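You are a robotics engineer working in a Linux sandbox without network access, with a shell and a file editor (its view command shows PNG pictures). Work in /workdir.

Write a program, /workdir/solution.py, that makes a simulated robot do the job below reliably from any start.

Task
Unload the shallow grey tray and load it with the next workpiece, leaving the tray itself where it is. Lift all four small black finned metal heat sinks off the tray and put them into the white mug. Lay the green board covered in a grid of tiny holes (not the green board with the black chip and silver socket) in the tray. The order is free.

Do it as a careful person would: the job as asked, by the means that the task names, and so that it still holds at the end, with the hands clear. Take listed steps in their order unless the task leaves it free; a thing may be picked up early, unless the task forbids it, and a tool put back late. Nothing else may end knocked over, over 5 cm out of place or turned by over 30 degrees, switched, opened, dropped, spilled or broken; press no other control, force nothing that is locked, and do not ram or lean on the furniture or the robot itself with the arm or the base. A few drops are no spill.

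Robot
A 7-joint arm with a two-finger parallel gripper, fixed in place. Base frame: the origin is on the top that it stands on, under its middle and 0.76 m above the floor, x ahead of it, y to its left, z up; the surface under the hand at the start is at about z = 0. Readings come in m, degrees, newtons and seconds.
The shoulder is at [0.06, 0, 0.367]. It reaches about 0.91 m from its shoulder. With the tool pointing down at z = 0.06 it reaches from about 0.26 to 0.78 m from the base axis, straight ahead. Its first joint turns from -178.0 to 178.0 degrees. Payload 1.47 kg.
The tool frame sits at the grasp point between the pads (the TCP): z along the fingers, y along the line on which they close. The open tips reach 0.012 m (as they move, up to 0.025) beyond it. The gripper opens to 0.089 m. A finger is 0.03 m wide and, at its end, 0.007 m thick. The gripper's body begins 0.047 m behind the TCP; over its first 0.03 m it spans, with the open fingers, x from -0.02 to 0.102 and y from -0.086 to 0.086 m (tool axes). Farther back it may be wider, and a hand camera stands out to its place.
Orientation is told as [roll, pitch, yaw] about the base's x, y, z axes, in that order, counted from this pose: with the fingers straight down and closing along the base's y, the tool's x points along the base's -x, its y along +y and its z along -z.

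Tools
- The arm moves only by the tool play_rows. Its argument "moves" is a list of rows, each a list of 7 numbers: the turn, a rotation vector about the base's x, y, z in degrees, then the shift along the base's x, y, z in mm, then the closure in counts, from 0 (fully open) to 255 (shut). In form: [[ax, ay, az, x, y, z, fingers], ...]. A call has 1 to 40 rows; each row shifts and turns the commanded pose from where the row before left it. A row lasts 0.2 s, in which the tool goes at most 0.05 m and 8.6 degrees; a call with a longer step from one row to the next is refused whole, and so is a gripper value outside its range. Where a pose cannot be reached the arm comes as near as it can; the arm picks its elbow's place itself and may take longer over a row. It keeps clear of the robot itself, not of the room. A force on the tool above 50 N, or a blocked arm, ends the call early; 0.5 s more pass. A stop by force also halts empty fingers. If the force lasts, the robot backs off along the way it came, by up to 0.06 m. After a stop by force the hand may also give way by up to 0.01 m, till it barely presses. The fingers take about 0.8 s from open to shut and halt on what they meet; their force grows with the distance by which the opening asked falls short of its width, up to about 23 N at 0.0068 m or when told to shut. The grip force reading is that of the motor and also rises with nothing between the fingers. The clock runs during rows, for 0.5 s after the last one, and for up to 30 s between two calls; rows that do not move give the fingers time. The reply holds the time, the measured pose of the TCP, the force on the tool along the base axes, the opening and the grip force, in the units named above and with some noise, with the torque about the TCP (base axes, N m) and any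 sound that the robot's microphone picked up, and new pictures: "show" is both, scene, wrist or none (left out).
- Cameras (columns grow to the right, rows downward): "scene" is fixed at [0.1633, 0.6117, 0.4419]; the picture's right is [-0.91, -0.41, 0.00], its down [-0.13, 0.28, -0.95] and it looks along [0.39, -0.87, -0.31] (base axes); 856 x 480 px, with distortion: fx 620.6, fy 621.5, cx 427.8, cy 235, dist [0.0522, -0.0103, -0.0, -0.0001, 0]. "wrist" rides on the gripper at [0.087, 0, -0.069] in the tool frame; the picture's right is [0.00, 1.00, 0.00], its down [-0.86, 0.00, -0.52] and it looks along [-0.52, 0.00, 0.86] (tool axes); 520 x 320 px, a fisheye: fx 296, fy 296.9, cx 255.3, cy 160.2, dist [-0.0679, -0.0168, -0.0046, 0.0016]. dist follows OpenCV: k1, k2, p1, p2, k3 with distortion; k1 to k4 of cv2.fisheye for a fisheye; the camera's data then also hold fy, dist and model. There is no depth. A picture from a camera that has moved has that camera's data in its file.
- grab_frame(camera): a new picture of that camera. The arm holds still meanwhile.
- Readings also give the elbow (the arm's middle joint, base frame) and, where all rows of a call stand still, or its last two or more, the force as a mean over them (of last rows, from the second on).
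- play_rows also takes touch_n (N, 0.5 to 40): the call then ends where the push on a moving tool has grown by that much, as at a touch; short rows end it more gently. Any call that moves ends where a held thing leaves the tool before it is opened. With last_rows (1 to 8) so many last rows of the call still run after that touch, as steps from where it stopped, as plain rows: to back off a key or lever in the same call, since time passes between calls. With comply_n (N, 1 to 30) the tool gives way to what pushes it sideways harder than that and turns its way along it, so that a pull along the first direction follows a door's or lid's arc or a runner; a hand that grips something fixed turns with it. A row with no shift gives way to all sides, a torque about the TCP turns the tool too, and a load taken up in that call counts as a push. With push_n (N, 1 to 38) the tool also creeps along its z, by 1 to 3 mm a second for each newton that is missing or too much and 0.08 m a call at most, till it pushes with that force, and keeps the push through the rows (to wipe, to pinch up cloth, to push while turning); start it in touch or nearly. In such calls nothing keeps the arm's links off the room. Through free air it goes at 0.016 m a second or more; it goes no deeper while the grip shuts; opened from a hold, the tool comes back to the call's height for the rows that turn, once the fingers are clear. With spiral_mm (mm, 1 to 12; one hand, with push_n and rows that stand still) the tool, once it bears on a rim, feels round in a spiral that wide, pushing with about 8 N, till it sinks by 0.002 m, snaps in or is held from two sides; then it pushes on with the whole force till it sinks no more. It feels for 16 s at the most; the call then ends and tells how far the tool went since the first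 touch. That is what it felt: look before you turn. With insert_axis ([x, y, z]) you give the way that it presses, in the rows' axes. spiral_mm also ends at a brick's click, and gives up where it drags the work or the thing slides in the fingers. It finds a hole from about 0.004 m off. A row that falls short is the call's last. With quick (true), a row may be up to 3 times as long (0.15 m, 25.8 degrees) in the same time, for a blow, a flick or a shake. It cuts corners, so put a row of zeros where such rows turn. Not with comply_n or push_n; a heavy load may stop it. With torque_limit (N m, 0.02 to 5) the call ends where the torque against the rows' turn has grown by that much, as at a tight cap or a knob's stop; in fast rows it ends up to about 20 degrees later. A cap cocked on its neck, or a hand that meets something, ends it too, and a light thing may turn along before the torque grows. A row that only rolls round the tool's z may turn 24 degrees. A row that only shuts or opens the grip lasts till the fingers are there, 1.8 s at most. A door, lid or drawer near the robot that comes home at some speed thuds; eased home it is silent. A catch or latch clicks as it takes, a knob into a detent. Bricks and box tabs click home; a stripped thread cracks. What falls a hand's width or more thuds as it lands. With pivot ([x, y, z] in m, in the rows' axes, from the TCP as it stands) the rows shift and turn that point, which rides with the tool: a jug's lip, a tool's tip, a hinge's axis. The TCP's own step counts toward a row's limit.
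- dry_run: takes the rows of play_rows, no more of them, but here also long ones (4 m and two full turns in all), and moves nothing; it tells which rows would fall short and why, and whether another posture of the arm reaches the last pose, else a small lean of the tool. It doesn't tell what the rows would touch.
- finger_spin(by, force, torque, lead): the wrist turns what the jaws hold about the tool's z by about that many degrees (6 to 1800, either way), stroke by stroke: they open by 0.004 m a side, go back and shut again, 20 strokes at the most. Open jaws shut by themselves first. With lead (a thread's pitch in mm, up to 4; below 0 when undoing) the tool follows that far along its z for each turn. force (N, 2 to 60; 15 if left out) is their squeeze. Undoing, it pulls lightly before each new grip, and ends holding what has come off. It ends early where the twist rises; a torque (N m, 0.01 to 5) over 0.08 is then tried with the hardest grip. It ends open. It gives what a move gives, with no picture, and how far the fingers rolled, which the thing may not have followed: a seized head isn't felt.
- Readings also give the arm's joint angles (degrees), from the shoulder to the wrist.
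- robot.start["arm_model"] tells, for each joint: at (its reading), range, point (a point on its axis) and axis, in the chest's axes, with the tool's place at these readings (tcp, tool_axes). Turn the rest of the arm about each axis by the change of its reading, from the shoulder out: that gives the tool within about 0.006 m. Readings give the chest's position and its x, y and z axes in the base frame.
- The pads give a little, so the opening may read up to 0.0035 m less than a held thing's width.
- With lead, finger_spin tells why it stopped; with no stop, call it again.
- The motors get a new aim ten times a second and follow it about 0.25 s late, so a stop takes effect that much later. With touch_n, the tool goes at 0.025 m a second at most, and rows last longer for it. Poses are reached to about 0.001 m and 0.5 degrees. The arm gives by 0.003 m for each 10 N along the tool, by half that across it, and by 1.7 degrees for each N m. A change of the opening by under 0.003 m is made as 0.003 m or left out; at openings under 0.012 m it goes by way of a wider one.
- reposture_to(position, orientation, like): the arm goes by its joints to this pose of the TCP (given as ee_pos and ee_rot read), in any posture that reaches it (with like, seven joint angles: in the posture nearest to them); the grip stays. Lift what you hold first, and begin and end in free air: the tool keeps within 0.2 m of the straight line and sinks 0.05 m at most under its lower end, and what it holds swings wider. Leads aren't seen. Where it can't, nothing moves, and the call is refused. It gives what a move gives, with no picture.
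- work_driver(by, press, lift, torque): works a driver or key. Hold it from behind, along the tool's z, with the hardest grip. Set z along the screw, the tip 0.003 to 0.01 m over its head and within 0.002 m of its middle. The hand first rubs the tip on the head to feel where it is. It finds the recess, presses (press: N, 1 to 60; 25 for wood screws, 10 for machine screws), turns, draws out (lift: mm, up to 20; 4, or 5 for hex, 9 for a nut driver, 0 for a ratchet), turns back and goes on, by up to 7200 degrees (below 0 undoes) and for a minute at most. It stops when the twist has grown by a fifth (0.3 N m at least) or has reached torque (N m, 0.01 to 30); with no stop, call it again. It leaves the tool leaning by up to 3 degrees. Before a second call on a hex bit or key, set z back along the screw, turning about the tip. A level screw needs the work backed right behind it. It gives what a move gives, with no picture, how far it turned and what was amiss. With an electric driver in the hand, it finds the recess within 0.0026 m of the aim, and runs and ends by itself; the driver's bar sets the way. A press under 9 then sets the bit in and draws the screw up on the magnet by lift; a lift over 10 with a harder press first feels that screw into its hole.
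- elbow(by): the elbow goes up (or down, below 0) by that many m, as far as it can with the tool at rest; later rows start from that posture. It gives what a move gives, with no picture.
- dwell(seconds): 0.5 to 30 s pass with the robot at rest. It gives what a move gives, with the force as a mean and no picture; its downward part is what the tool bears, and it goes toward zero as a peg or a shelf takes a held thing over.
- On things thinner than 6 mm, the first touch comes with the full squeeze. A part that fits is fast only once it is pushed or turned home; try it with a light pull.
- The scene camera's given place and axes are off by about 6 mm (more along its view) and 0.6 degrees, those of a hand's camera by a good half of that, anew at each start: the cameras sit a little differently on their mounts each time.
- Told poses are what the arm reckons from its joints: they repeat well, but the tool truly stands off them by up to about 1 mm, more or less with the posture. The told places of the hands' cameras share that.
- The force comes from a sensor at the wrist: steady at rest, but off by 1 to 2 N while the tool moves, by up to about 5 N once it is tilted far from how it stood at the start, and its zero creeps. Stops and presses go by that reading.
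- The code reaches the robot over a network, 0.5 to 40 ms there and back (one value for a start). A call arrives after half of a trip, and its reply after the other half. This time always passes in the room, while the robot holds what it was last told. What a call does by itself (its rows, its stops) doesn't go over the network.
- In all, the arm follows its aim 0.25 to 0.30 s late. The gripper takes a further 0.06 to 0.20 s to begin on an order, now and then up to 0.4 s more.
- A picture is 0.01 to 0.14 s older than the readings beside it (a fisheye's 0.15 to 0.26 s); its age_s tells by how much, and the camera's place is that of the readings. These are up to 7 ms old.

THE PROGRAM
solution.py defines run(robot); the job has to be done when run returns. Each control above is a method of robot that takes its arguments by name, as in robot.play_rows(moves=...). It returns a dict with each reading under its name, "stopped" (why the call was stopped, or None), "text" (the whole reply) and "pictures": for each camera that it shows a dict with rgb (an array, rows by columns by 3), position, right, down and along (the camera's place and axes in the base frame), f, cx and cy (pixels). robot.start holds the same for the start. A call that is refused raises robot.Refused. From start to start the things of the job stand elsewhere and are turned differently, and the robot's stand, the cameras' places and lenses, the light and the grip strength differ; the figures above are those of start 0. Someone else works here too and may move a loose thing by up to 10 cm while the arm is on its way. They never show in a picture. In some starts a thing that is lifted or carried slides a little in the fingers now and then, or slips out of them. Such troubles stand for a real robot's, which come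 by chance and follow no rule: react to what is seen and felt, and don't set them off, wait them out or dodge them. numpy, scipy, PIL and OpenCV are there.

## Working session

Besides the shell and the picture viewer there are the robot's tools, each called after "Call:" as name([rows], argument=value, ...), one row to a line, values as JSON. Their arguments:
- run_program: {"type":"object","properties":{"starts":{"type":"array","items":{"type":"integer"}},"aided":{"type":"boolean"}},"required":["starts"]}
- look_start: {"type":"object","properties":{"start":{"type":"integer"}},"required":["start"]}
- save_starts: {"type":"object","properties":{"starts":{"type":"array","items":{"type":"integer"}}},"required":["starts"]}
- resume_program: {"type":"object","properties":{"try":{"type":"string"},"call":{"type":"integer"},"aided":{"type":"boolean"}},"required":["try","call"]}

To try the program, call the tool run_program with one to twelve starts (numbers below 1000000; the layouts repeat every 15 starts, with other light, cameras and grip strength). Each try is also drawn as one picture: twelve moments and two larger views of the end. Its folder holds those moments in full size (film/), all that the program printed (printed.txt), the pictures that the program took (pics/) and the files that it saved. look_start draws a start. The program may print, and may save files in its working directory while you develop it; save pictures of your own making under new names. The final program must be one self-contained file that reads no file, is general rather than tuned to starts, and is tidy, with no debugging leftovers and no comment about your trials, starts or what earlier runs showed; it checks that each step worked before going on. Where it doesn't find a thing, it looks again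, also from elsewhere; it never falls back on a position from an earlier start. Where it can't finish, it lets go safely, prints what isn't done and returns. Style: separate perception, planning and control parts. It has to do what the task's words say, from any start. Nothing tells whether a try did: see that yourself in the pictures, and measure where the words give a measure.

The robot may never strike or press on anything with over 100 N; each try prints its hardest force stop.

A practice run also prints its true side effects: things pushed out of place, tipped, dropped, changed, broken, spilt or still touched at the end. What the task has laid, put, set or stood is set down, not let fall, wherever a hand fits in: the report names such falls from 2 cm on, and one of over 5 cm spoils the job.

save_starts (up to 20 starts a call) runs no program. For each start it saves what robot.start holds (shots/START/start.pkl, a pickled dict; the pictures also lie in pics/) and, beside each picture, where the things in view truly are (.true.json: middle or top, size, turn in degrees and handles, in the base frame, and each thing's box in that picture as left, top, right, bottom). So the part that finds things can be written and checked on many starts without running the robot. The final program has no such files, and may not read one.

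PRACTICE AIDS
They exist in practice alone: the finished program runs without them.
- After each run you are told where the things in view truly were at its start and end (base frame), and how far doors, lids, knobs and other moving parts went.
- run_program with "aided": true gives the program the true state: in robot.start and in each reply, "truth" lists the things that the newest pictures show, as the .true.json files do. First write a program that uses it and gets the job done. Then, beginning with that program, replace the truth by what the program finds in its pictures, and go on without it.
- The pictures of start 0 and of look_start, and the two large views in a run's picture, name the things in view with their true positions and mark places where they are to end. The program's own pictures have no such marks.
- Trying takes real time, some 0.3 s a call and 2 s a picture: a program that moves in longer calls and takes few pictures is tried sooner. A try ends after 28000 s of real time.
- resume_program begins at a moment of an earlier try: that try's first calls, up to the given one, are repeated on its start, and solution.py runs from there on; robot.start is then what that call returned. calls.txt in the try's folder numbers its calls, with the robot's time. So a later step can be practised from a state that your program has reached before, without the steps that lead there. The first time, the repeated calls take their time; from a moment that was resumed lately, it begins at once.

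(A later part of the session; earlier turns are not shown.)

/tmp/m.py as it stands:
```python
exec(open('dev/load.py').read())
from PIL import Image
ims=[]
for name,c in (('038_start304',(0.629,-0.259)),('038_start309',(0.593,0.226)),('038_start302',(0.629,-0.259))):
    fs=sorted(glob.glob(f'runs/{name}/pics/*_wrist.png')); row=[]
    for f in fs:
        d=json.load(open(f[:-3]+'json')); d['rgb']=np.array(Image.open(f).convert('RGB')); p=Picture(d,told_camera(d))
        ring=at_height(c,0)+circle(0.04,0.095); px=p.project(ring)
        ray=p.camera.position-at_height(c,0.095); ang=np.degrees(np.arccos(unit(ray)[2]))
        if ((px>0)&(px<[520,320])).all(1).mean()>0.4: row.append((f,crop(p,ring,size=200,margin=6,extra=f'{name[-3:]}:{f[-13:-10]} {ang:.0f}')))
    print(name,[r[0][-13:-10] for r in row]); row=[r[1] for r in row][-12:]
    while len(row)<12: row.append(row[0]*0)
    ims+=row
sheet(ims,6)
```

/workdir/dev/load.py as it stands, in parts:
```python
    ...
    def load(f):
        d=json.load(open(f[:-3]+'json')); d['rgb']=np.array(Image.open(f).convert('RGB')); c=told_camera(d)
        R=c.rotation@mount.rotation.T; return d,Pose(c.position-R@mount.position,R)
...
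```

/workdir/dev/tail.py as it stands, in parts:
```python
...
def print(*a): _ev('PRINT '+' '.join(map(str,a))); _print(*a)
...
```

View /tmp/c.png

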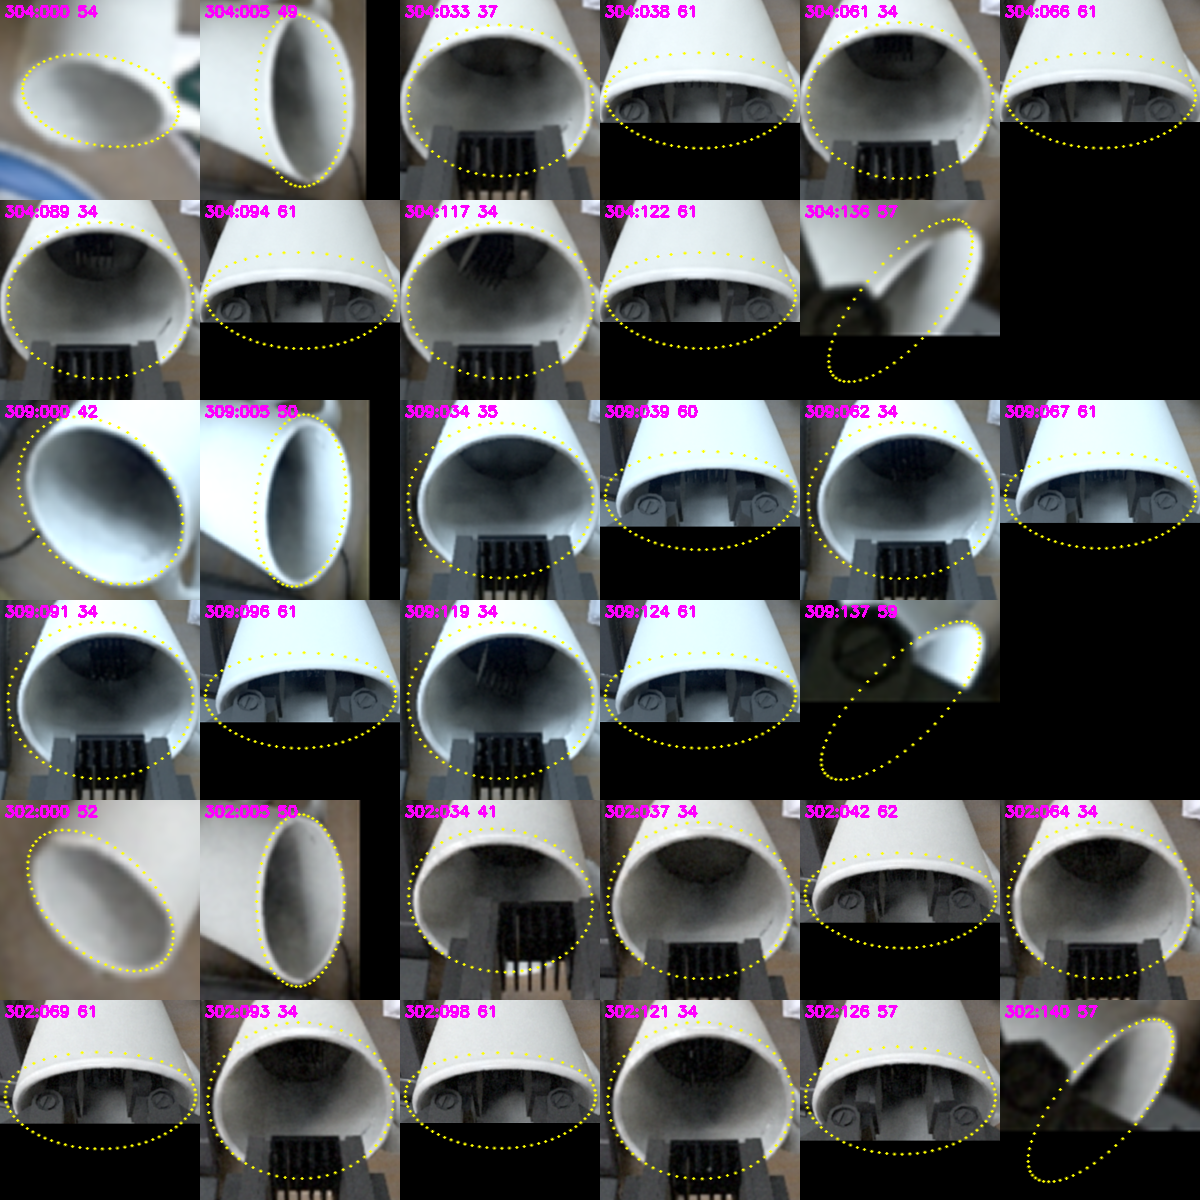

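Call:
run_program(starts=[915,1027,2044,3333,4108,5252,6060,7771,8642,9119,12346,54329])

```text
start 915: the program ran to its end; ended at 284 s after 182 calls; force stops 0; side effects: none; picture: runs/039_start915/film.png
truly, at the start (base frame, m): heat sink middle [0.43, 0.043, 0.012], turned 180.0 degrees; mug middle [0.545, -0.269, 0.048], turned -30.0 degrees; heat sink middle [0.43, 0.008, 0.012], turned 180.0 degrees; heat sink middle [0.43, -0.028, 0.012], turned 180.0 degrees; heat sink middle [0.438, -0.069, 0.012], turned 176.0 degrees; perforated prototyping board middle [0.797, -0.021, 0.013], turned -172.0 degrees; grey battery tray top [0.43, -0.01, 0.003], turned -90.0 degrees; laptop lid middle [0.293, -0.397, 0.138], turned to 106.0 degrees (shut 0.0, open 125.0); enter key middle [0.179, -0.247, 0.022], slid to -0.0 (shut 0.0, open 0.002); black laptop middle [0.301, -0.242, 0.011], turned -134.0 degrees; laptop power button middle [0.164, -0.33, 0.022], slid to -0.0 (shut 0.0, open 0.002); transistor bag middle [0.05, -0.207, 0.005]; laptop charger mains plug middle [0.07, -0.453, 0.1], turned 180.0 degrees; grey battery tray middle [0.43, -0.01, 0.006], turned -90.0 degrees; red usb stick middle [0.084, -0.366, 0.004], turned -165.0 degrees; battery holder bag middle [0.526, -0.125, 0.008], turned 13.0 degrees
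truly, at the end (base frame, m): mug middle [0.545, -0.269, 0.048], turned -30.0 degrees; heat sink middle [0.531, -0.255, 0.063], turned 178.0 degrees; perforated prototyping board middle [0.431, -0.014, 0.011], turned -180.0 degrees; grey battery tray top [0.43, -0.011, 0.003], turned -90.0 degrees; grey battery tray middle [0.43, -0.011, 0.006], turned -90.0 degrees; battery holder bag middle [0.526, -0.125, 0.008], turned 13.0 degrees; white mini breadboard middle [0.593, -0.043, 0.006], turned -177.0 degrees; buzzer bag middle [0.606, 0.011, 0.006], turned -87.0 degrees; blue case latch middle [0.635, 0.05, 0.036], turned to 24.0 degrees (shut 0.0, open 168.0); clear parts case middle [0.633, -0.014, 0.019], turned -173.0 degrees; jumper wire bag middle [0.656, -0.098, 0.023], turned -173.0 degrees; tilt sensor bag middle [0.659, -0.004, 0.004], turned 86.0 degrees; push button bag middle [0.682, 0.018, 0.006], turned -51.0 degrees; usb lead bag middle [0.662, -0.127, 0.027], turned -173.0 degrees; parts case lid middle [0.656, -0.131, 0.015], turned to 191.4 degrees (shut 0.0, open 194.0); micro servo bag middle [0.687, -0.103, 0.032], turned -91.0 degrees
truly, parts that move: laptop lid turns from 0 (shut) to 125 (open) degrees: 106 at the start, 106 to 106 on the way, 106 at the end; enter key slides from 0 (shut) to 2 (open) mm: -0 at the start, -0 to -0 on the way, -0 at the end; laptop power button slides from 0 (shut) to 2 (open) mm: -0 at the start, -0 to -0 on the way, -0 at the end; blue case latch turns from 0 (shut) to 168 (open) degrees: 24 at the start, 24 to 24 on the way, 24 at the end; parts case lid turns from 0 (shut) to 194 (open) degrees: 191.4 at the start, 191.4 to 191.4 on the way, 191.4 at the end; brown box flap turns from 0 (shut) to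 150 (open) degrees: -0 at the start, -0 to -0 on the way, -0 at the end
Setback: it slipped out of the fingers.

start 1027: the program ran to its end; ended at 221 s after 147 calls; force stops 0; side effects: none; picture: runs/039_start1027/film.png
truly, at the start (base frame, m): heat sink middle [0.309, 0.37, 0.012], turned -135.0 degrees; mug middle [0.611, 0.231, 0.048], turned 15.0 degrees; heat sink middle [0.334, 0.345, 0.012], turned -135.0 degrees; heat sink middle [0.359, 0.32, 0.012], turned -135.0 degrees; heat sink middle [0.384, 0.295, 0.012], turned -135.0 degrees; perforated prototyping board middle [0.614, 0.585, 0.013], turned -126.0 degrees; grey battery tray top [0.346, 0.332, 0.003], turned -45.0 degrees; usb lead bag middle [0.593, 0.413, 0.027], turned -128.0 degrees; jumper wire bag middle [0.569, 0.43, 0.023], turned -128.0 degrees; micro servo bag middle [0.594, 0.448, 0.032], turned -46.0 degrees; parts case lid middle [0.592, 0.407, 0.015], turned to 191.4 degrees (shut 0.0, open 194.0); white mini breadboard middle [0.485, 0.424, 0.006], turned -132.0 degrees; 220 ohm resistor bag middle [0.605, 0.322, 0.02], turned -86.0 degrees; battery holder bag middle [0.496, 0.319, 0.008], turned 58.0 degrees; clear parts case middle [0.493, 0.473, 0.019], turned -128.0 degrees; 1 kilohm resistor bag middle [0.618, 0.332, 0.017], turned -45.0 degrees
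truly, at the end (base frame, m): mug middle [0.611, 0.231, 0.048], turned 15.0 degrees; heat sink middle [0.593, 0.226, 0.063], turned -131.0 degrees; perforated prototyping board middle [0.345, 0.331, 0.011], turned -135.0 degrees; grey battery tray top [0.346, 0.332, 0.003], turned -45.0 degrees; grey battery tray middle [0.346, 0.332, 0.006], turned -45.0 degrees; battery holder bag middle [0.496, 0.319, 0.008], turned 58.0 degrees; white mini breadboard middle [0.485, 0.424, 0.006], turned -132.0 degrees; buzzer bag middle [0.456, 0.472, 0.006], turned -42.0 degrees; blue case latch middle [0.449, 0.52, 0.036], turned to 24.0 degrees (shut 0.0, open 168.0); clear parts case middle [0.493, 0.473, 0.019], turned -128.0 degrees; tilt sensor bag middle [0.504, 0.499, 0.004], turned 131.0 degrees; jumper wire bag middle [0.569, 0.43, 0.023], turned -128.0 degrees; push button bag middle [0.504, 0.53, 0.006], turned -6.0 degrees; usb lead bag middle [0.593, 0.413, 0.027], turned -128.0 degrees; parts case lid middle [0.592, 0.407, 0.015], turned to 191.4 degrees (shut 0.0, open 194.0); micro servo bag middle [0.594, 0.448, 0.032], turned -46.0 degrees
truly, parts that move: parts case lid turns from 0 (shut) to 194 (open) degrees: 191.4 at the start, 191.4 to 191.4 on the way, 191.4 at the end; blue case latch turns from 0 (shut) to 168 (open) degrees: 24 at the start, 24 to 24 on the way, 24 at the end; brown box flap turns from 0 (shut) to 150 (open) degrees: -0 at the start, -0 to -0 on the way, -0 at the end

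start 2044: the program ran to its end; ended at 226 s after 149 calls; force stops 0; side effects: none; picture: runs/039_start2044/film.png
truly, at the start (base frame, m): heat sink middle [0.53, 0.043, 0.012], turned 180.0 degrees; mug middle [0.645, -0.269, 0.048], turned -30.0 degrees; heat sink middle [0.53, 0.008, 0.012], turned 180.0 degrees; heat sink middle [0.53, -0.028, 0.012], turned 180.0 degrees; heat sink middle [0.53, -0.063, 0.012], turned 180.0 degrees; perforated prototyping board middle [0.897, -0.021, 0.013], turned -172.0 degrees; grey battery tray top [0.53, -0.01, 0.003], turned -90.0 degrees; grey battery tray middle [0.53, -0.01, 0.006], turned -90.0 degrees; black laptop middle [0.401, -0.242, 0.011], turned -134.0 degrees; enter key middle [0.279, -0.247, 0.022], slid to -0.0 (shut 0.0, open 0.002); battery holder bag middle [0.626, -0.125, 0.008], turned 13.0 degrees
truly, at the end (base frame, m): mug middle [0.645, -0.269, 0.048], turned -30.0 degrees; perforated prototyping board middle [0.53, -0.012, 0.011], turned -179.0 degrees; grey battery tray top [0.53, -0.01, 0.003], turned -90.0 degrees; grey battery tray middle [0.53, -0.01, 0.006], turned -90.0 degrees; battery holder bag middle [0.626, -0.125, 0.008], turned 13.0 degrees; white mini breadboard middle [0.693, -0.043, 0.006], turned -177.0 degrees; buzzer bag middle [0.706, 0.01, 0.006], turned -87.0 degrees; blue case latch middle [0.735, 0.05, 0.036], turned to 24.0 degrees (shut 0.0, open 168.0); clear parts case middle [0.733, -0.014, 0.019], turned -173.0 degrees; jumper wire bag middle [0.756, -0.098, 0.023], turned -173.0 degrees; tilt sensor bag middle [0.759, -0.004, 0.004], turned 86.0 degrees; usb lead bag middle [0.762, -0.128, 0.027], turned -173.0 degrees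; push button bag middle [0.782, 0.018, 0.006], turned -51.0 degrees; parts case lid middle [0.756, -0.131, 0.015], turned to 191.4 degrees (shut 0.0, open 194.0); 220 ohm resistor bag middle [0.705, -0.2, 0.02], turned -131.0 degrees; micro servo bag middle [0.787, -0.103, 0.032], turned -91.0 degrees
truly, parts that move: enter key slides from 0 (shut) to 2 (open) mm: -0 at the start, -0 to -0 on the way, -0 at the end; blue case latch turns from 0 (shut) to 168 (open) degrees: 24 at the start, 24 to 24 on the way, 24 at the end; parts case lid turns from 0 (shut) to 194 (open) degrees: 191.4 at the start, 191.4 to 191.4 on the way, 191.4 at the end; brown box flap turns from 0 (shut) to 150 (open) degrees: -0 at the start, -0 to -0 on the way, -0 at the end

start 3333: the program ran to its end; ended at 219 s after 146 calls; force stops 0; side effects: none; picture: runs/039_start3333/film.png
truly, at the start (base frame, m): heat sink middle [0.309, 0.37, 0.012], turned -135.0 degrees; mug middle [0.611, 0.231, 0.048], turned 15.0 degrees; heat sink middle [0.334, 0.345, 0.012], turned -135.0 degrees; heat sink middle [0.359, 0.32, 0.012], turned -135.0 degrees; heat sink middle [0.384, 0.295, 0.012], turned -135.0 degrees; perforated prototyping board middle [0.613, 0.585, 0.013], turned -126.0 degrees; grey battery tray top [0.346, 0.332, 0.003], turned -45.0 degrees; grey battery tray middle [0.346, 0.332, 0.006], turned -45.0 degrees; blue case latch middle [0.448, 0.52, 0.036], turned to 24.0 degrees (shut 0.0, open 168.0); buzzer bag middle [0.456, 0.472, 0.006], turned -42.0 degrees; white mini breadboard middle [0.484, 0.425, 0.006], turned -131.0 degrees; clear parts case middle [0.493, 0.473, 0.019], turned -128.0 degrees; battery holder bag middle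 [0.496, 0.319, 0.008], turned 58.0 degrees; tilt sensor bag middle [0.504, 0.499, 0.004], turned 131.0 degrees; push button bag middle [0.504, 0.53, 0.006], turned -6.0 degrees
truly, at the end (base frame, m): mug middle [0.611, 0.231, 0.048], turned 15.0 degrees; heat sink middle [0.593, 0.228, 0.063], turned -131.0 degrees; perforated prototyping board middle [0.346, 0.331, 0.011], turned -134.0 degrees; grey battery tray top [0.346, 0.332, 0.003], turned -45.0 degrees; grey battery tray middle [0.346, 0.332, 0.006], turned -45.0 degrees; battery holder bag middle [0.496, 0.319, 0.008], turned 58.0 degrees; white mini breadboard middle [0.484, 0.425, 0.006], turned -131.0 degrees; buzzer bag middle [0.456, 0.472, 0.006], turned -42.0 degrees; blue case latch middle [0.448, 0.52, 0.036], turned to 24.0 degrees (shut 0.0, open 168.0); clear parts case middle [0.493, 0.473, 0.019], turned -128.0 degrees; jumper wire bag middle [0.568, 0.43, 0.023], turned -128.0 degrees; tilt sensor bag middle [0.504, 0.499, 0.004], turned 131.0 degrees; usb lead bag middle [0.593, 0.414, 0.027], turned -128.0 degrees; push button bag middle [0.504, 0.53, 0.006], turned -6.0 degrees; parts case lid middle [0.592, 0.408, 0.015], turned to 191.4 degrees (shut 0.0, open 194.0); micro servo bag middle [0.594, 0.448, 0.032], turned -46.0 degrees
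truly, parts that move: blue case latch turns from 0 (shut) to 168 (open) degrees: 24 at the start, 24 to 24 on the way, 24 at the end; parts case lid turns from 0 (shut) to 194 (open) degrees: 191.4 at the start, 191.4 to 191.4 on the way, 191.4 at the end; brown box flap turns from 0 (shut) to 150 (open) degrees: -0 at the start, -0 to -0 on the way, -0 at the end

start 4108: the program ran to its end; ended at 221 s after 147 calls; force stops 0; side effects: none; picture: runs/039_start4108/film.png
truly, at the start (base frame, m): heat sink middle [0.53, 0.043, 0.012], turned -180.0 degrees; mug middle [0.646, -0.269, 0.048], turned -30.0 degrees; heat sink middle [0.53, 0.008, 0.012], turned -180.0 degrees; heat sink middle [0.53, -0.028, 0.012], turned -180.0 degrees; heat sink middle [0.53, -0.063, 0.012], turned -180.0 degrees; perforated prototyping board middle [0.897, -0.02, 0.013], turned -171.0 degrees; grey battery tray top [0.53, -0.01, 0.003], turned -90.0 degrees; blue case latch middle [0.735, 0.051, 0.036], turned to 24.0 degrees (shut 0.0, open 168.0); white mini breadboard middle [0.693, -0.042, 0.006], turned -177.0 degrees; jumper wire bag middle [0.756, -0.098, 0.023], turned -173.0 degrees; clear parts case middle [0.733, -0.014, 0.019], turned -173.0 degrees; micro servo bag middle [0.787, -0.103, 0.032], turned -91.0 degrees; buzzer bag middle [0.706, 0.011, 0.006], turned -87.0 degrees; usb lead bag middle [0.762, -0.127, 0.027], turned -173.0 degrees; battery holder bag middle [0.626, -0.125, 0.008], turned 13.0 degrees; parts case lid middle [0.756, -0.13, 0.015], turned to 191.4 degrees (shut 0.0, open 194.0)
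truly, at the end (base frame, m): mug middle [0.645, -0.269, 0.048], turned -30.0 degrees; heat sink middle [0.63, -0.261, 0.063], turned 179.0 degrees; perforated prototyping board middle [0.528, -0.011, 0.011], turned -180.0 degrees; grey battery tray top [0.529, -0.01, 0.003], turned -90.0 degrees; grey battery tray middle [0.529, -0.01, 0.006], turned -90.0 degrees; battery holder bag middle [0.626, -0.125, 0.008], turned 13.0 degrees; white mini breadboard middle [0.693, -0.042, 0.006], turned -177.0 degrees; buzzer bag middle [0.706, 0.011, 0.006], turned -87.0 degrees; blue case latch middle [0.735, 0.051, 0.036], turned to 24.0 degrees (shut 0.0, open 168.0); clear parts case middle [0.733, -0.014, 0.019], turned -173.0 degrees; jumper wire bag middle [0.756, -0.098, 0.023], turned -173.0 degrees; tilt sensor bag middle [0.759, -0.004, 0.004], turned 86.0 degrees; push button bag middle [0.782, 0.018, 0.006], turned -51.0 degrees; usb lead bag middle [0.762, -0.127, 0.027], turned -173.0 degrees; parts case lid middle [0.756, -0.13, 0.015], turned to 191.4 degrees (shut 0.0, open 194.0); micro servo bag middle [0.787, -0.103, 0.032], turned -91.0 degrees
truly, parts that move: blue case latch turns from 0 (shut) to 168 (open) degrees: 24 at the start, 24 to 24 on the way, 24 at the end; parts case lid turns from 0 (shut) to 194 (open) degrees: 191.4 at the start, 191.4 to 191.4 on the way, 191.4 at the end; brown box flap turns from 0 (shut) to 150 (open) degrees: -0 at the start, -0 to -0 on the way, -0 at the end

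start 5252: the program ran to its end; ended at 223 s after 147 calls; force stops 0; side effects: none; picture: runs/039_start5252/film.png
truly, at the start (base frame, m): heat sink middle [0.53, 0.043, 0.012], turned 180.0 degrees; mug middle [0.645, -0.269, 0.048], turned -30.0 degrees; heat sink middle [0.53, 0.008, 0.012], turned 180.0 degrees; heat sink middle [0.53, -0.028, 0.012], turned 180.0 degrees; heat sink middle [0.53, -0.063, 0.012], turned 180.0 degrees; perforated prototyping board middle [0.897, -0.021, 0.013], turned -172.0 degrees; grey battery tray top [0.53, -0.01, 0.003], turned -90.0 degrees
truly, at the end (base frame, m): mug middle [0.646, -0.269, 0.048], turned -30.0 degrees; perforated prototyping board middle [0.529, -0.009, 0.011], turned -180.0 degrees; grey battery tray top [0.529, -0.01, 0.003], turned -90.0 degrees; grey battery tray middle [0.529, -0.01, 0.006], turned -90.0 degrees; battery holder bag middle [0.626, -0.125, 0.008], turned 13.0 degrees; white mini breadboard middle [0.693, -0.043, 0.006], turned -177.0 degrees; buzzer bag middle [0.706, 0.01, 0.006], turned -87.0 degrees; blue case latch middle [0.735, 0.05, 0.036], turned to 24.0 degrees (shut 0.0, open 168.0); clear parts case middle [0.733, -0.014, 0.019], turned -173.0 degrees; tilt sensor bag middle [0.759, -0.004, 0.004], turned 86.0 degrees; jumper wire bag middle [0.756, -0.098, 0.023], turned -173.0 degrees; push button bag middle [0.782, 0.018, 0.006], turned -51.0 degrees; usb lead bag middle [0.762, -0.128, 0.027], turned -173.0 degrees; parts case lid middle [0.756, -0.131, 0.015], turned to 191.4 degrees (shut 0.0, open 194.0); micro servo bag middle [0.787, -0.103, 0.032], turned -91.0 degrees; 220 ohm resistor bag middle [0.705, -0.2, 0.02],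 turned -131.0 degrees
truly, parts that move: blue case latch turns from 0 (shut) to 168 (open) degrees: 24 at the start, 24 to 24 on the way, 24 at the end; parts case lid turns from 0 (shut) to 194 (open) degrees: 191.4 at the start, 191.4 to 191.4 on the way, 191.4 at the end; brown box flap turns from 0 (shut) to 150 (open) degrees: -0 at the start, -0 to -0 on the way, -0 at the end

start 6060: the program ran to its end; ended at 224 s after 150 calls; force stops 0; side effects: none; picture: runs/039_start6060/film.png
truly, at the start (base frame, m): heat sink middle [0.43, 0.043, 0.012], turned 180.0 degrees; mug middle [0.545, -0.269, 0.048], turned -30.0 degrees; heat sink middle [0.43, 0.008, 0.012], turned 180.0 degrees; heat sink middle [0.43, -0.028, 0.012], turned 180.0 degrees; heat sink middle [0.438, -0.069, 0.012], turned 176.0 degrees; perforated prototyping board middle [0.797, -0.021, 0.013], turned -172.0 degrees; grey battery tray top [0.43, -0.01, 0.003], turned -90.0 degrees; grey battery tray middle [0.43, -0.01, 0.006], turned -90.0 degrees; blue case latch middle [0.635, 0.05, 0.036], turned to 24.0 degrees (shut 0.0, open 168.0)
truly, at the end (base frame, m): mug middle [0.545, -0.269, 0.048], turned -30.0 degrees; heat sink middle [0.53, -0.256, 0.063], turned 179.0 degrees; perforated prototyping board middle [0.429, -0.013, 0.011], turned -180.0 degrees; grey battery tray top [0.43, -0.01, 0.003], turned -90.0 degrees; grey battery tray middle [0.43, -0.01, 0.006], turned -90.0 degrees; battery holder bag middle [0.526, -0.125, 0.008], turned 13.0 degrees; white mini breadboard middle [0.593, -0.043, 0.006], turned -177.0 degrees; buzzer bag middle [0.606, 0.011, 0.006], turned -87.0 degrees; blue case latch middle [0.635, 0.05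, 0.036], turned to 24.0 degrees (shut 0.0, open 168.0); clear parts case middle [0.633, -0.014, 0.019], turned -173.0 degrees; jumper wire bag middle [0.656, -0.098, 0.023], turned -173.0 degrees; tilt sensor bag middle [0.659, -0.004, 0.004], turned 86.0 degrees; usb lead bag middle [0.662, -0.127, 0.027], turned -173.0 degrees; push button bag middle [0.682, 0.018, 0.006], turned -51.0 degrees; parts case lid middle [0.656, -0.131, 0.015], turned to 191.4 degrees (shut 0.0, open 194.0); micro servo bag middle [0.687, -0.103, 0.032], turned -91.0 degrees
truly, parts that move: blue case latch turns from 0 (shut) to 168 (open) degrees: 24 at the start, 24 to 24 on the way, 24 at the end; parts case lid turns from 0 (shut) to 194 (open) degrees: 191.4 at the start, 191.4 to 191.4 on the way, 191.4 at the end; brown box flap turns from 0 (shut) to 150 (open) degrees: -0 at the start, -0 to -0 on the way, -0 at the end

start 7771: the program ran to its end; ended at 226 s after 150 calls; force stops 0; side effects: none; picture: runs/039_start7771/film.png
truly, at the start (base frame, m): heat sink middle [0.309, 0.37, 0.012], turned -135.0 degrees; mug middle [0.611, 0.231, 0.048], turned 15.0 degrees; heat sink middle [0.334, 0.345, 0.012], turned -135.0 degrees; heat sink middle [0.359, 0.32, 0.012], turned -135.0 degrees; heat sink middle [0.384, 0.295, 0.012], turned -135.0 degrees; perforated prototyping board middle [0.614, 0.585, 0.013], turned -126.0 degrees; grey battery tray top [0.346, 0.332, 0.003], turned -45.0 degrees; usb lead bag middle [0.593, 0.413, 0.027], turned -128.0 degrees; jumper wire bag middle [0.569, 0.43, 0.023], turned -128.0 degrees; micro servo bag middle [0.594, 0.448, 0.032], turned -46.0 degrees; parts case lid middle [0.592, 0.407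, 0.015], turned to 191.4 degrees (shut 0.0, open 194.0); white mini breadboard middle [0.485, 0.424, 0.006], turned -132.0 degrees; 220 ohm resistor bag middle [0.605, 0.322, 0.02], turned -86.0 degrees; battery holder bag middle [0.496, 0.319, 0.008], turned 58.0 degrees; clear parts case middle [0.493, 0.473, 0.019], turned -128.0 degrees; 1 kilohm resistor bag middle [0.618, 0.332, 0.017], turned -45.0 degrees
truly, at the end (base frame, m): mug middle [0.611, 0.231, 0.048], turned 15.0 degrees; heat sink middle [0.593, 0.225, 0.063], turned -131.0 degrees; perforated prototyping board middle [0.346, 0.331, 0.011], turned -135.0 degrees; grey battery tray top [0.347, 0.332, 0.003], turned -45.0 degrees; grey battery tray middle [0.347, 0.332, 0.006], turned -45.0 degrees; battery holder bag middle [0.496, 0.319, 0.008], turned 58.0 degrees; white mini breadboard middle [0.485, 0.424, 0.006], turned -132.0 degrees; buzzer bag middle [0.456, 0.472, 0.006], turned -42.0 degrees; blue case latch middle [0.449, 0.52, 0.036], turned to 24.0 degrees (shut 0.0, open 168.0); clear parts case middle [0.493, 0.473, 0.019], turned -128.0 degrees; jumper wire bag middle [0.569, 0.43, 0.023], turned -128.0 degrees; tilt sensor bag middle [0.504, 0.499, 0.004], turned 131.0 degrees; push button bag middle [0.504, 0.53, 0.006], turned -6.0 degrees; usb lead bag middle [0.593, 0.413, 0.027], turned -128.0 degrees; parts case lid middle [0.592, 0.407, 0.015], turned to 191.4 degrees (shut 0.0, open 194.0); micro servo bag middle [0.594, 0.448, 0.032], turned -46.0 degrees
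truly, parts that move: parts case lid turns from 0 (shut) to 194 (open) degrees: 191.4 at the start, 191.4 to 191.4 on the way, 191.4 at the end; blue case latch turns from 0 (shut) to 168 (open) degrees: 24 at the start, 24 to 24 on the way, 24 at the end; brown box flap turns from 0 (shut) to 150 (open) degrees: -0 at the start, -0 to -0 on the way, -0 at the end

start 8642: the program ran to its end; ended at 237 s after 159 calls; force stops 0; side effects: none; picture: runs/039_start8642/film.png
truly, at the start (base frame, m): heat sink middle [0.53, 0.043, 0.012], turned 180.0 degrees; mug middle [0.645, -0.269, 0.048], turned -30.0 degrees; heat sink middle [0.53, 0.008, 0.012], turned 180.0 degrees; heat sink middle [0.53, -0.028, 0.012], turned 180.0 degrees; heat sink middle [0.53, -0.063, 0.012], turned 180.0 degrees; perforated prototyping board middle [0.897, -0.021, 0.013], turned -172.0 degrees; grey battery tray top [0.53, -0.01, 0.003], turned -90.0 degrees; grey battery tray middle [0.53, -0.01, 0.006], turned -90.0 degrees; battery holder bag middle [0.626, -0.125, 0.008], turned 13.0 degrees; black laptop middle [0.401, -0.242, 0.011], turned -134.0 degrees; white mini breadboard middle [0.693, -0.043, 0.006], turned -177.0 degrees; buzzer bag middle [0.706, 0.01, 0.006], turned -87.0 degrees; blue case latch middle [0.735, 0.05, 0.036], turned to 24.0 degrees (shut 0.0, open 168.0); enter key middle [0.279, -0.247, 0.022], slid to -0.0 (shut 0.0, open 0.002); clear parts case middle [0.733, -0.014, 0.019], turned -173.0 degrees; laptop lid middle [0.393, -0.397, 0.138], turned to 106.0 degrees (shut 0.0, open 125.0)
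truly, at the end (base frame, m): mug middle [0.645, -0.269, 0.048], turned -30.0 degrees; heat sink middle [0.629, -0.258, 0.063], turned 179.0 degrees; perforated prototyping board middle [0.53, -0.011, 0.011], turned -180.0 degrees; grey battery tray top [0.53, -0.01, 0.003], turned -90.0 degrees; grey battery tray middle [0.53, -0.01, 0.006], turned -90.0 degrees; battery holder bag middle [0.626, -0.125, 0.008], turned 13.0 degrees; white mini breadboard middle [0.693, -0.043, 0.006], turned -177.0 degrees; buzzer bag middle [0.706, 0.01, 0.006], turned -87.0 degrees; blue case latch middle [0.735, 0.05, 0.036], turned to 24.0 degrees (shut 0.0, open 168.0); clear parts case middle [0.733, -0.014, 0.019], turned -173.0 degrees; jumper wire bag middle [0.756, -0.098, 0.023], turned -173.0 degrees; tilt sensor bag middle [0.759, -0.004, 0.004], turned 86.0 degrees; push button bag middle [0.782, 0.018, 0.006], turned -51.0 degrees; usb lead bag middle [0.762, -0.128, 0.027], turned -173.0 degrees; parts case lid middle [0.756, -0.131, 0.015], turned to 191.4 degrees (shut 0.0, open 194.0); micro servo bag middle [0.787, -0.103, 0.032], turned -91.0 degrees
truly, parts that move: blue case latch turns from 0 (shut) to 168 (open) degrees: 24 at the start, 24 to 24 on the way, 24 at the end; enter key slides from 0 (shut) to 2 (open) mm: -0 at the start, -0 to -0 on the way, -0 at the end; laptop lid turns from 0 (shut) to 125 (open) degrees: 106 at the start, 106 to 106 on the way, 106 at the end; parts case lid turns from 0 (shut) to 194 (open) degrees: 191.4 at the start, 191.4 to 191.4 on the way, 191.4 at the end; brown box flap turns from 0 (shut) to 150 (open) degrees: -0 at the start, -0 to -0 on the way, -0 at the end
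Setback: the heat sink is no longer where it was seen.

start 9119: the program ran to its end; ended at 216 s after 145 calls; force stops 0; side effects: none; picture: runs/039_start9119/film.png
truly, at the start (base frame, m): heat sink middle [0.53, 0.043, 0.012], turned 180.0 degrees; mug middle [0.645, -0.269, 0.048], turned -30.0 degrees; heat sink middle [0.53, 0.008, 0.012], turned 180.0 degrees; heat sink middle [0.53, -0.028, 0.012], turned 180.0 degrees; heat sink middle [0.53, -0.063, 0.012], turned 180.0 degrees; perforated prototyping board middle [0.897, -0.021, 0.013], turned -172.0 degrees; grey battery tray top [0.53, -0.01, 0.003], turned -90.0 degrees; notebook middle [0.54, -0.35, 0.565], turned -176.0 degrees; torch middle [0.3, -0.32, 0.58], turned -170.0 degrees; laptop lid middle [0.393, -0.397, 0.138], turned to 106.0 degrees (shut 0.0, open 125.0); black laptop middle [0.401, -0.242, 0.011], turned -134.0 degrees; grey battery tray middle [0.53, -0.01, 0.006], turned -90.0 degrees; battery holder bag middle [0.626, -0.125, 0.008], turned 13.0 degrees; enter key middle [0.279, -0.247, 0.022], slid to -0.0 (shut 0.0, open 0.002)
truly, at the end (base frame, m): mug middle [0.645, -0.269, 0.048], turned -30.0 degrees; heat sink middle [0.629, -0.261, 0.063], turned 179.0 degrees; perforated prototyping board middle [0.53, -0.009, 0.011], turned -179.0 degrees; grey battery tray top [0.53, -0.01, 0.003], turned -90.0 degrees; grey battery tray middle [0.53, -0.01, 0.006], turned -90.0 degrees; battery holder bag middle [0.626, -0.125, 0.008], turned 13.0 degrees; white mini breadboard middle [0.693, -0.043, 0.006], turned -177.0 degrees; buzzer bag middle [0.706, 0.01, 0.006], turned -87.0 degrees; blue case latch middle [0.735, 0.05, 0.036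], turned to 24.0 degrees (shut 0.0, open 168.0); clear parts case middle [0.733, -0.014, 0.019], turned -173.0 degrees; tilt sensor bag middle [0.759, -0.004, 0.004], turned 86.0 degrees; jumper wire bag middle [0.756, -0.098, 0.023], turned -173.0 degrees; push button bag middle [0.782, 0.018, 0.006], turned -51.0 degrees; usb lead bag middle [0.762, -0.128, 0.027], turned -173.0 degrees; parts case lid middle [0.756, -0.131, 0.015], turned to 191.4 degrees (shut 0.0, open 194.0); micro servo bag middle [0.787, -0.103, 0.032], turned -91.0 degrees
truly, parts that move: laptop lid turns from 0 (shut) to 125 (open) degrees: 106 at the start, 106 to 106 on the way, 106 at the end; enter key slides from 0 (shut) to 2 (open) mm: -0 at the start, -0 to -0 on the way, -0 at the end; blue case latch turns from 0 (shut) to 168 (open) degrees: 24 at the start, 24 to 24 on the way, 24 at the end; parts case lid turns from 0 (shut) to 194 (open) degrees: 191.4 at the start, 191.4 to 191.4 on the way, 191.4 at the end; brown box flap turns from 0 (shut) to 150 (open) degrees: -0 at the start, -0 to -0 on the way, -0 at the end

start 12346: the program ran to its end; ended at 221 s after 147 calls; force stops 0; side effects: none; picture: runs/039_start12346/film.png
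truly, at the start (base frame, m): heat sink middle [0.309, 0.37, 0.012], turned -135.0 degrees; mug middle [0.611, 0.231, 0.048], turned 15.0 degrees; heat sink middle [0.334, 0.345, 0.012], turned -135.0 degrees; heat sink middle [0.359, 0.32, 0.012], turned -135.0 degrees; heat sink middle [0.384, 0.295, 0.012], turned -135.0 degrees; perforated prototyping board middle [0.613, 0.585, 0.013], turned -126.0 degrees; grey battery tray top [0.346, 0.332, 0.003], turned -45.0 degrees; notebook middle [0.594, 0.099, 0.565], turned -131.0 degrees; laptop lid middle [0.523, -0.038, 0.138], turned to 106.0 degrees (shut 0.0, open 125.0); black laptop middle [0.419, 0.077, 0.011], turned -89.0 degrees; torch middle [0.403, -0.049, 0.58], turned -125.0 degrees; battery holder bag middle [0.496, 0.319, 0.008], turned 58.0 degrees; grey battery tray middle [0.346, 0.332, 0.006], turned -45.0 degrees; 220 ohm resistor bag middle [0.605, 0.322, 0.02], turned -86.0 degrees; enter key middle [0.337, -0.012, 0.022], slid to -0.0 (shut 0.0, open 0.002); 1 kilohm resistor bag middle [0.618, 0.332, 0.017], turned -45.0 degrees
truly, at the end (base frame, m): mug middle [0.611, 0.231, 0.048], turned 15.0 degrees; heat sink middle [0.595, 0.226, 0.063], turned -130.0 degrees; perforated prototyping board middle [0.348, 0.332, 0.011], turned -135.0 degrees; grey battery tray top [0.346, 0.332, 0.003], turned -45.0 degrees; grey battery tray middle [0.346, 0.332, 0.006], turned -45.0 degrees; battery holder bag middle [0.496, 0.319, 0.008], turned 58.0 degrees; white mini breadboard middle [0.484, 0.425, 0.006], turned -131.0 degrees; buzzer bag middle [0.456, 0.472, 0.006], turned -42.0 degrees; blue case latch middle [0.448, 0.52, 0.036], turned to 24.0 degrees (shut 0.0, open 168.0);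 clear parts case middle [0.493, 0.473, 0.019], turned -128.0 degrees; jumper wire bag middle [0.568, 0.43, 0.023], turned -128.0 degrees; tilt sensor bag middle [0.504, 0.499, 0.004], turned 131.0 degrees; usb lead bag middle [0.593, 0.414, 0.027], turned -128.0 degrees; push button bag middle [0.504, 0.53, 0.006], turned -6.0 degrees; parts case lid middle [0.592, 0.408, 0.015], turned to 191.4 degrees (shut 0.0, open 194.0); micro servo bag middle [0.594, 0.448, 0.032], turned -46.0 degrees
truly, parts that move: laptop lid turns from 0 (shut) to 125 (open) degrees: 106 at the start, 106 to 106 on the way, 106 at the end; enter key slides from 0 (shut) to 2 (open) mm: -0 at the start, -0 to -0 on the way, -0 at the end; blue case latch turns from 0 (shut) to 168 (open) degrees: 24 at the start, 24 to 24 on the way, 24 at the end; parts case lid turns from 0 (shut) to 194 (open) degrees: 191.4 at the start, 191.4 to 191.4 on the way, 191.4 at the end; brown box flap turns from 0 (shut) to 150 (open) degrees: -0 at the start, -0 to -0 on the way, -0 at the end

start 54329: the program ran to its end; ended at 223 s after 149 calls; force stops 0; side effects: none; picture: runs/039_start54329/film.png
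truly, at the start (base frame, m): heat sink middle [0.53, 0.043, 0.012], turned 180.0 degrees; mug middle [0.645, -0.269, 0.048], turned -30.0 degrees; heat sink middle [0.53, 0.008, 0.012], turned 180.0 degrees; heat sink middle [0.53, -0.028, 0.012], turned 180.0 degrees; heat sink middle [0.53, -0.063, 0.012], turned 180.0 degrees; perforated prototyping board middle [0.897, -0.021, 0.013], turned -172.0 degrees; grey battery tray top [0.53, -0.01, 0.003], turned -90.0 degrees
truly, at the end (base frame, m): mug middle [0.645, -0.269, 0.048], turned -30.0 degrees; heat sink middle [0.629, -0.258, 0.063], turned 179.0 degrees; perforated prototyping board middle [0.53, -0.01, 0.011], turned 180.0 degrees; grey battery tray top [0.53, -0.01, 0.003], turned -90.0 degrees; grey battery tray middle [0.53, -0.01, 0.006], turned -90.0 degrees; battery holder bag middle [0.626, -0.125, 0.008], turned 13.0 degrees; white mini breadboard middle [0.693, -0.043, 0.006], turned -177.0 degrees; buzzer bag middle [0.706, 0.01, 0.006], turned -87.0 degrees; blue case latch middle [0.735, 0.05, 0.036], turned to 24.0 degrees (shut 0.0, open 168.0); clear parts case middle [0.733, -0.014, 0.019], turned -173.0 degrees; tilt sensor bag middle [0.759, -0.004, 0.004], turned 86.0 degrees; jumper wire bag middle [0.756, -0.098, 0.023], turned -173.0 degrees; push button bag middle [0.782, 0.018, 0.006], turned -51.0 degrees; usb lead bag middle [0.762, -0.128, 0.027], turned -173.0 degrees; parts case lid middle [0.756, -0.131, 0.015], turned to 191.4 degrees (shut 0.0, open 194.0); micro servo bag middle [0.787, -0.103, 0.032], turned -91.0 degrees
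truly, parts that move: blue case latch turns from 0 (shut) to 168 (open) degrees: 24 at the start, 24 to 24 on the way, 24 at the end; parts case lid turns from 0 (shut) to 194 (open) degrees: 191.4 at the start, 191.4 to 191.4 on the way, 191.4 at the end; brown box flap turns from 0 (shut) to 150 (open) degrees: -0 at the start, -0 to -0 on the way, 0 at the end
```

```bash
cd /workdir && sed -i "s/for name,c in .*/for name,c in (('039_start2044',(0.629,-0.259)),('039_start5252',(0.629,-0.259))):/" /tmp/m.py && python /tmp/m.py && cmp solution.py dev/solution_038.py && cmp solution.py runs/039_start915/solution.py && echo same
```

```text
039_start2044 ['000', '005', '034', '037', '042', '064', '070', '093', '098', '121', '126', '140']
039_start5252 ['000', '005', '034', '039', '062', '067', '091', '096', '118', '123', '137']
same
```

View /tmp/c.png

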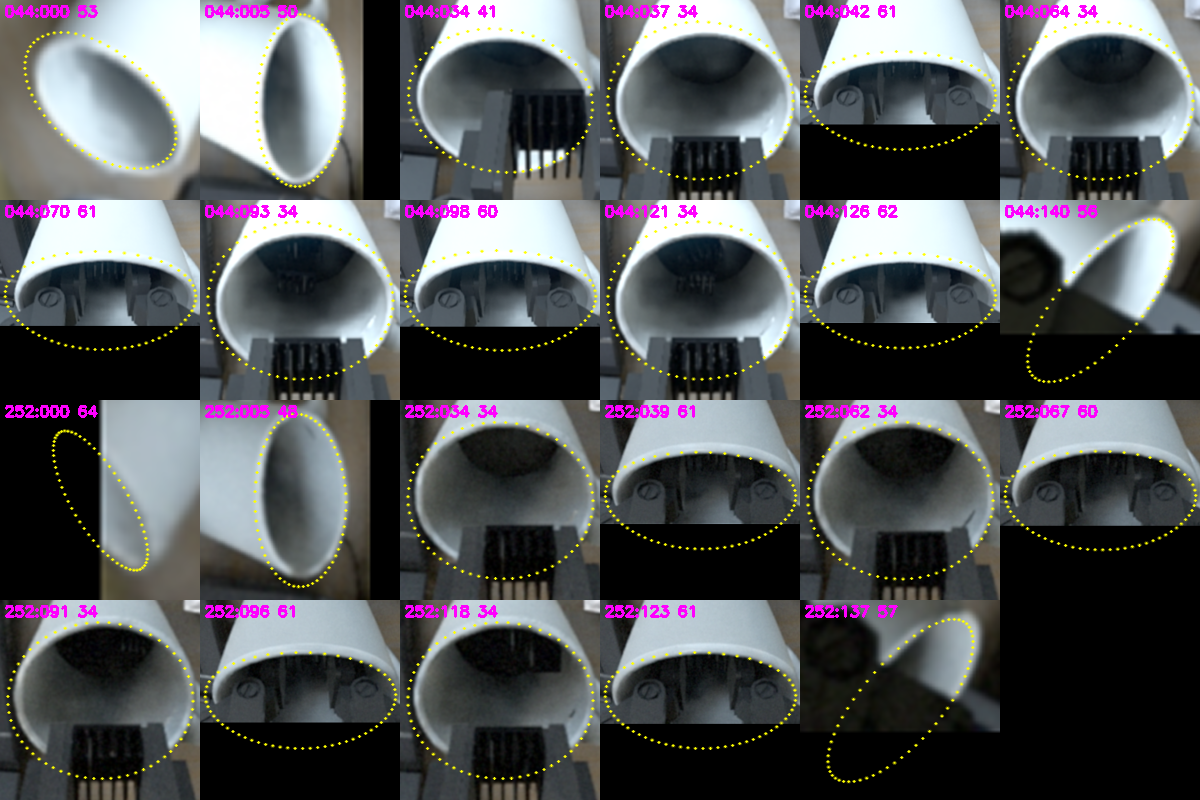

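View /workdir/runs/039_start915/film.png

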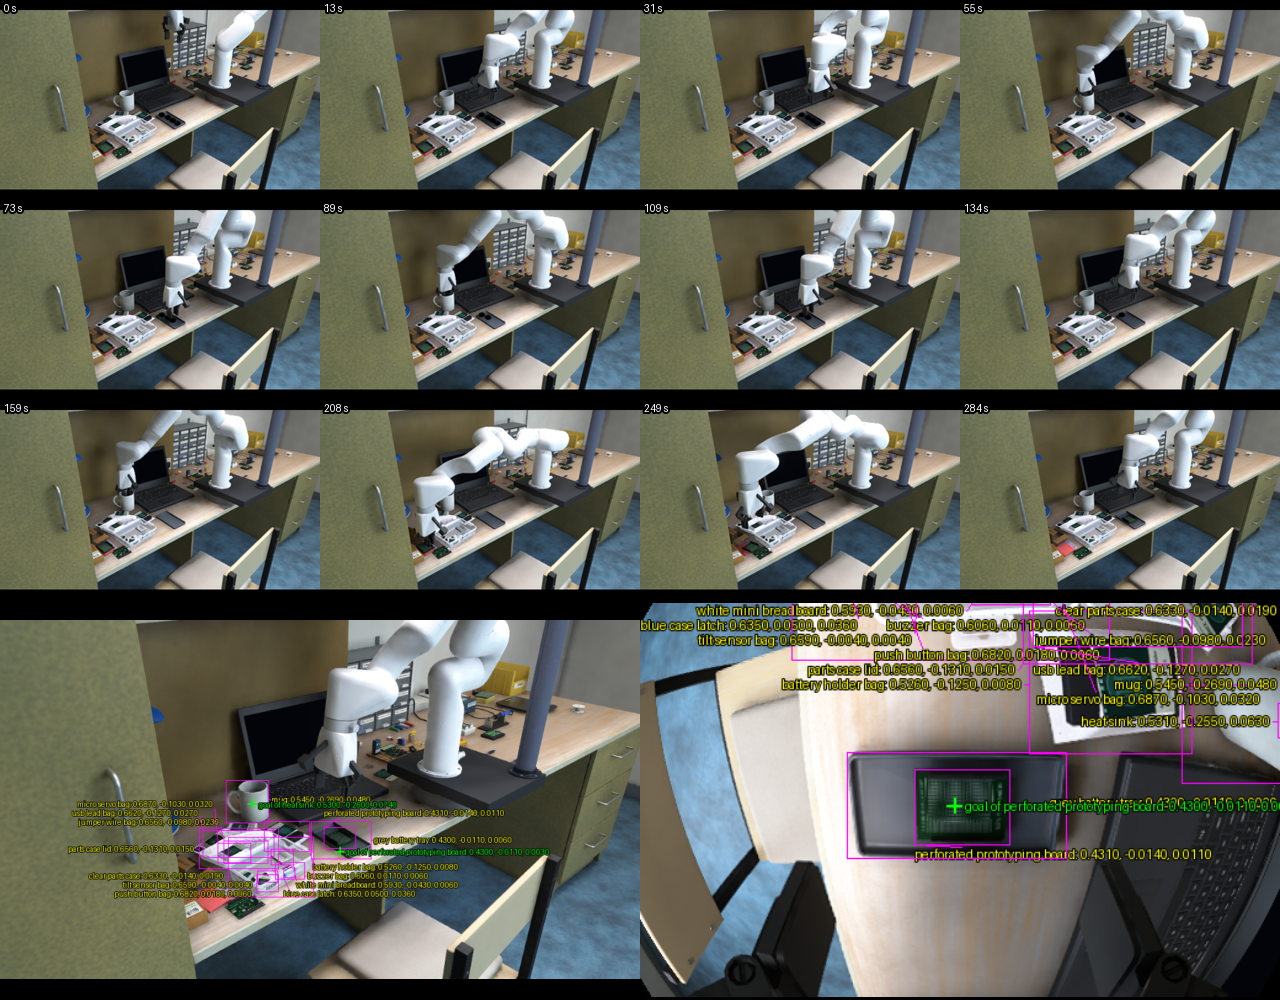

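```bash
cd /workdir && python - <<'E'
import glob,json,numpy as np
for n in ('038_start308','039_start915','038_start306'):
    print(n,[(f[-14:-11],*np.round(json.load(open(f))['position'],2).tolist()) for f in sorted(glob.glob(f'runs/{n}/pics/*_wrist.json'))][4:])
E
```

```text
038_start308 [('017', 0.64, -0.01, 0.24), ('025', 0.53, 0.13, 0.13), ('034', 0.64, -0.16, 0.22), ('037', 0.63, -0.17, 0.22), ('042', 0.63, -0.17, 0.14), ('049', 0.63, -0.01, 0.24), ('056', 0.53, 0.09, 0.14), ('066', 0.63, -0.01, 0.24), ('074', 0.53, 0.06, 0.13), ('082', 0.63, -0.17, 0.22), ('087', 0.63, -0.17, 0.14), ('095', 0.63, -0.01, 0.24), ('101', 0.62, 0.01, 0.13), ('109', 0.63, -0.17, 0.22), ('114', 0.63, -0.17, 0.14), ('121', 0.63, -0.01, 0.24), ('128', 0.53, 0.02, 0.13), ('136', 0.63, -0.17, 0.22), ('140', 0.63, -0.17, 0.15), ('147', 0.63, -0.01, 0.24), ('150', 0.63, -0.01, 0.24), ('154', 0.85, -0.02, 0.31), ('158', 0.9, -0.02, 0.22), ('161', 0.86, -0.02, 0.22), ('165', 0.9, 0.02, 0.23), ('169', 0.76, 0.04, 0.18), ('174', 0.8, 0.05, 0.12), ('182', 0.5, 0.08, 0.16), ('192', 0.63, -0.01, 0.24)]
039_start915 [('018', 0.53, 0.03, 0.27), ('021', 0.53, -0.01, 0.24), ('029', 0.43, 0.13, 0.13), ('037', 0.53, -0.17, 0.22), ('042', 0.53, -0.17, 0.14), ('050', 0.53, -0.01, 0.24), ('058', 0.43, 0.09, 0.13), ('067', 0.53, -0.17, 0.23), ('072', 0.53, -0.17, 0.14), ('079', 0.53, -0.01, 0.24), ('087', 0.43, 0.06, 0.13), ('095', 0.53, -0.17, 0.22), ('100', 0.53, -0.17, 0.15), ('107', 0.53, -0.01, 0.24), ('113', 0.44, 0.06, 0.1), ('121', 0.53, -0.17, 0.22), ('126', 0.53, -0.17, 0.16), ('133', 0.53, -0.01, 0.24), ('136', 0.53, -0.01, 0.24), ('139', 0.8, -0.02, 0.3), ('144', 0.83, -0.02, 0.22), ('147', 0.79, -0.02, 0.22), ('150', 0.83, 0.02, 0.22), ('154', 0.75, 0.06, 0.2), ('159', 0.75, 0.06, 0.14), ('172',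 0.53, -0.01, 0.24), ('175', 0.79, -0.01, 0.29), ('179', 0.82, 0.0, 0.22), ('183', 0.77, 0.0, 0.22), ('186', 0.82, 0.04, 0.22), ('190', 0.72, 0.07, 0.21), ('195', 0.72, 0.07, 0.14), ('203', 0.41, 0.08, 0.16), ('214', 0.53, -0.01, 0.24)]
038_start306 [('017', 0.63, -0.01, 0.24), ('025', 0.53, 0.13, 0.13), ('034', 0.62, -0.2, 0.23), ('037', 0.63, -0.17, 0.22), ('042', 0.63, -0.17, 0.14), ('049', 0.63, -0.01, 0.24), ('057', 0.53, 0.1, 0.13), ('066', 0.63, -0.17, 0.23), ('071', 0.63, -0.17, 0.14), ('078', 0.63, -0.01, 0.24), ('086', 0.53, 0.06, 0.13), ('094', 0.63, -0.17, 0.22), ('099', 0.63, -0.17, 0.14), ('107', 0.63, -0.01, 0.24), ('114', 0.53, 0.02, 0.13), ('122', 0.63, -0.17, 0.22), ('127', 0.63, -0.17, 0.15), ('134', 0.63, -0.01, 0.24), ('137', 0.63, -0.01, 0.24), ('140', 0.85, -0.02, 0.31), ('145', 0.9, -0.02, 0.22), ('148', 0.86, -0.02, 0.22), ('151', 0.9, 0.02, 0.22), ('155', 0.77, 0.05, 0.18), ('160', 0.8, 0.05, 0.12), ('173', 0.63, -0.01, 0.24), ('176', 0.74, -0.01, 0.28), ('180', 0.76, -0.03, 0.21), ('183', 0.72, -0.03, 0.21), ('186', 0.76, 0.01, 0.21), ('190', 0.7, 0.08, 0.22), ('195', 0.73, 0.07, 0.14), ('203', 0.55, 0.08, 0.16), ('212', 0.63, -0.01, 0.24)]
```

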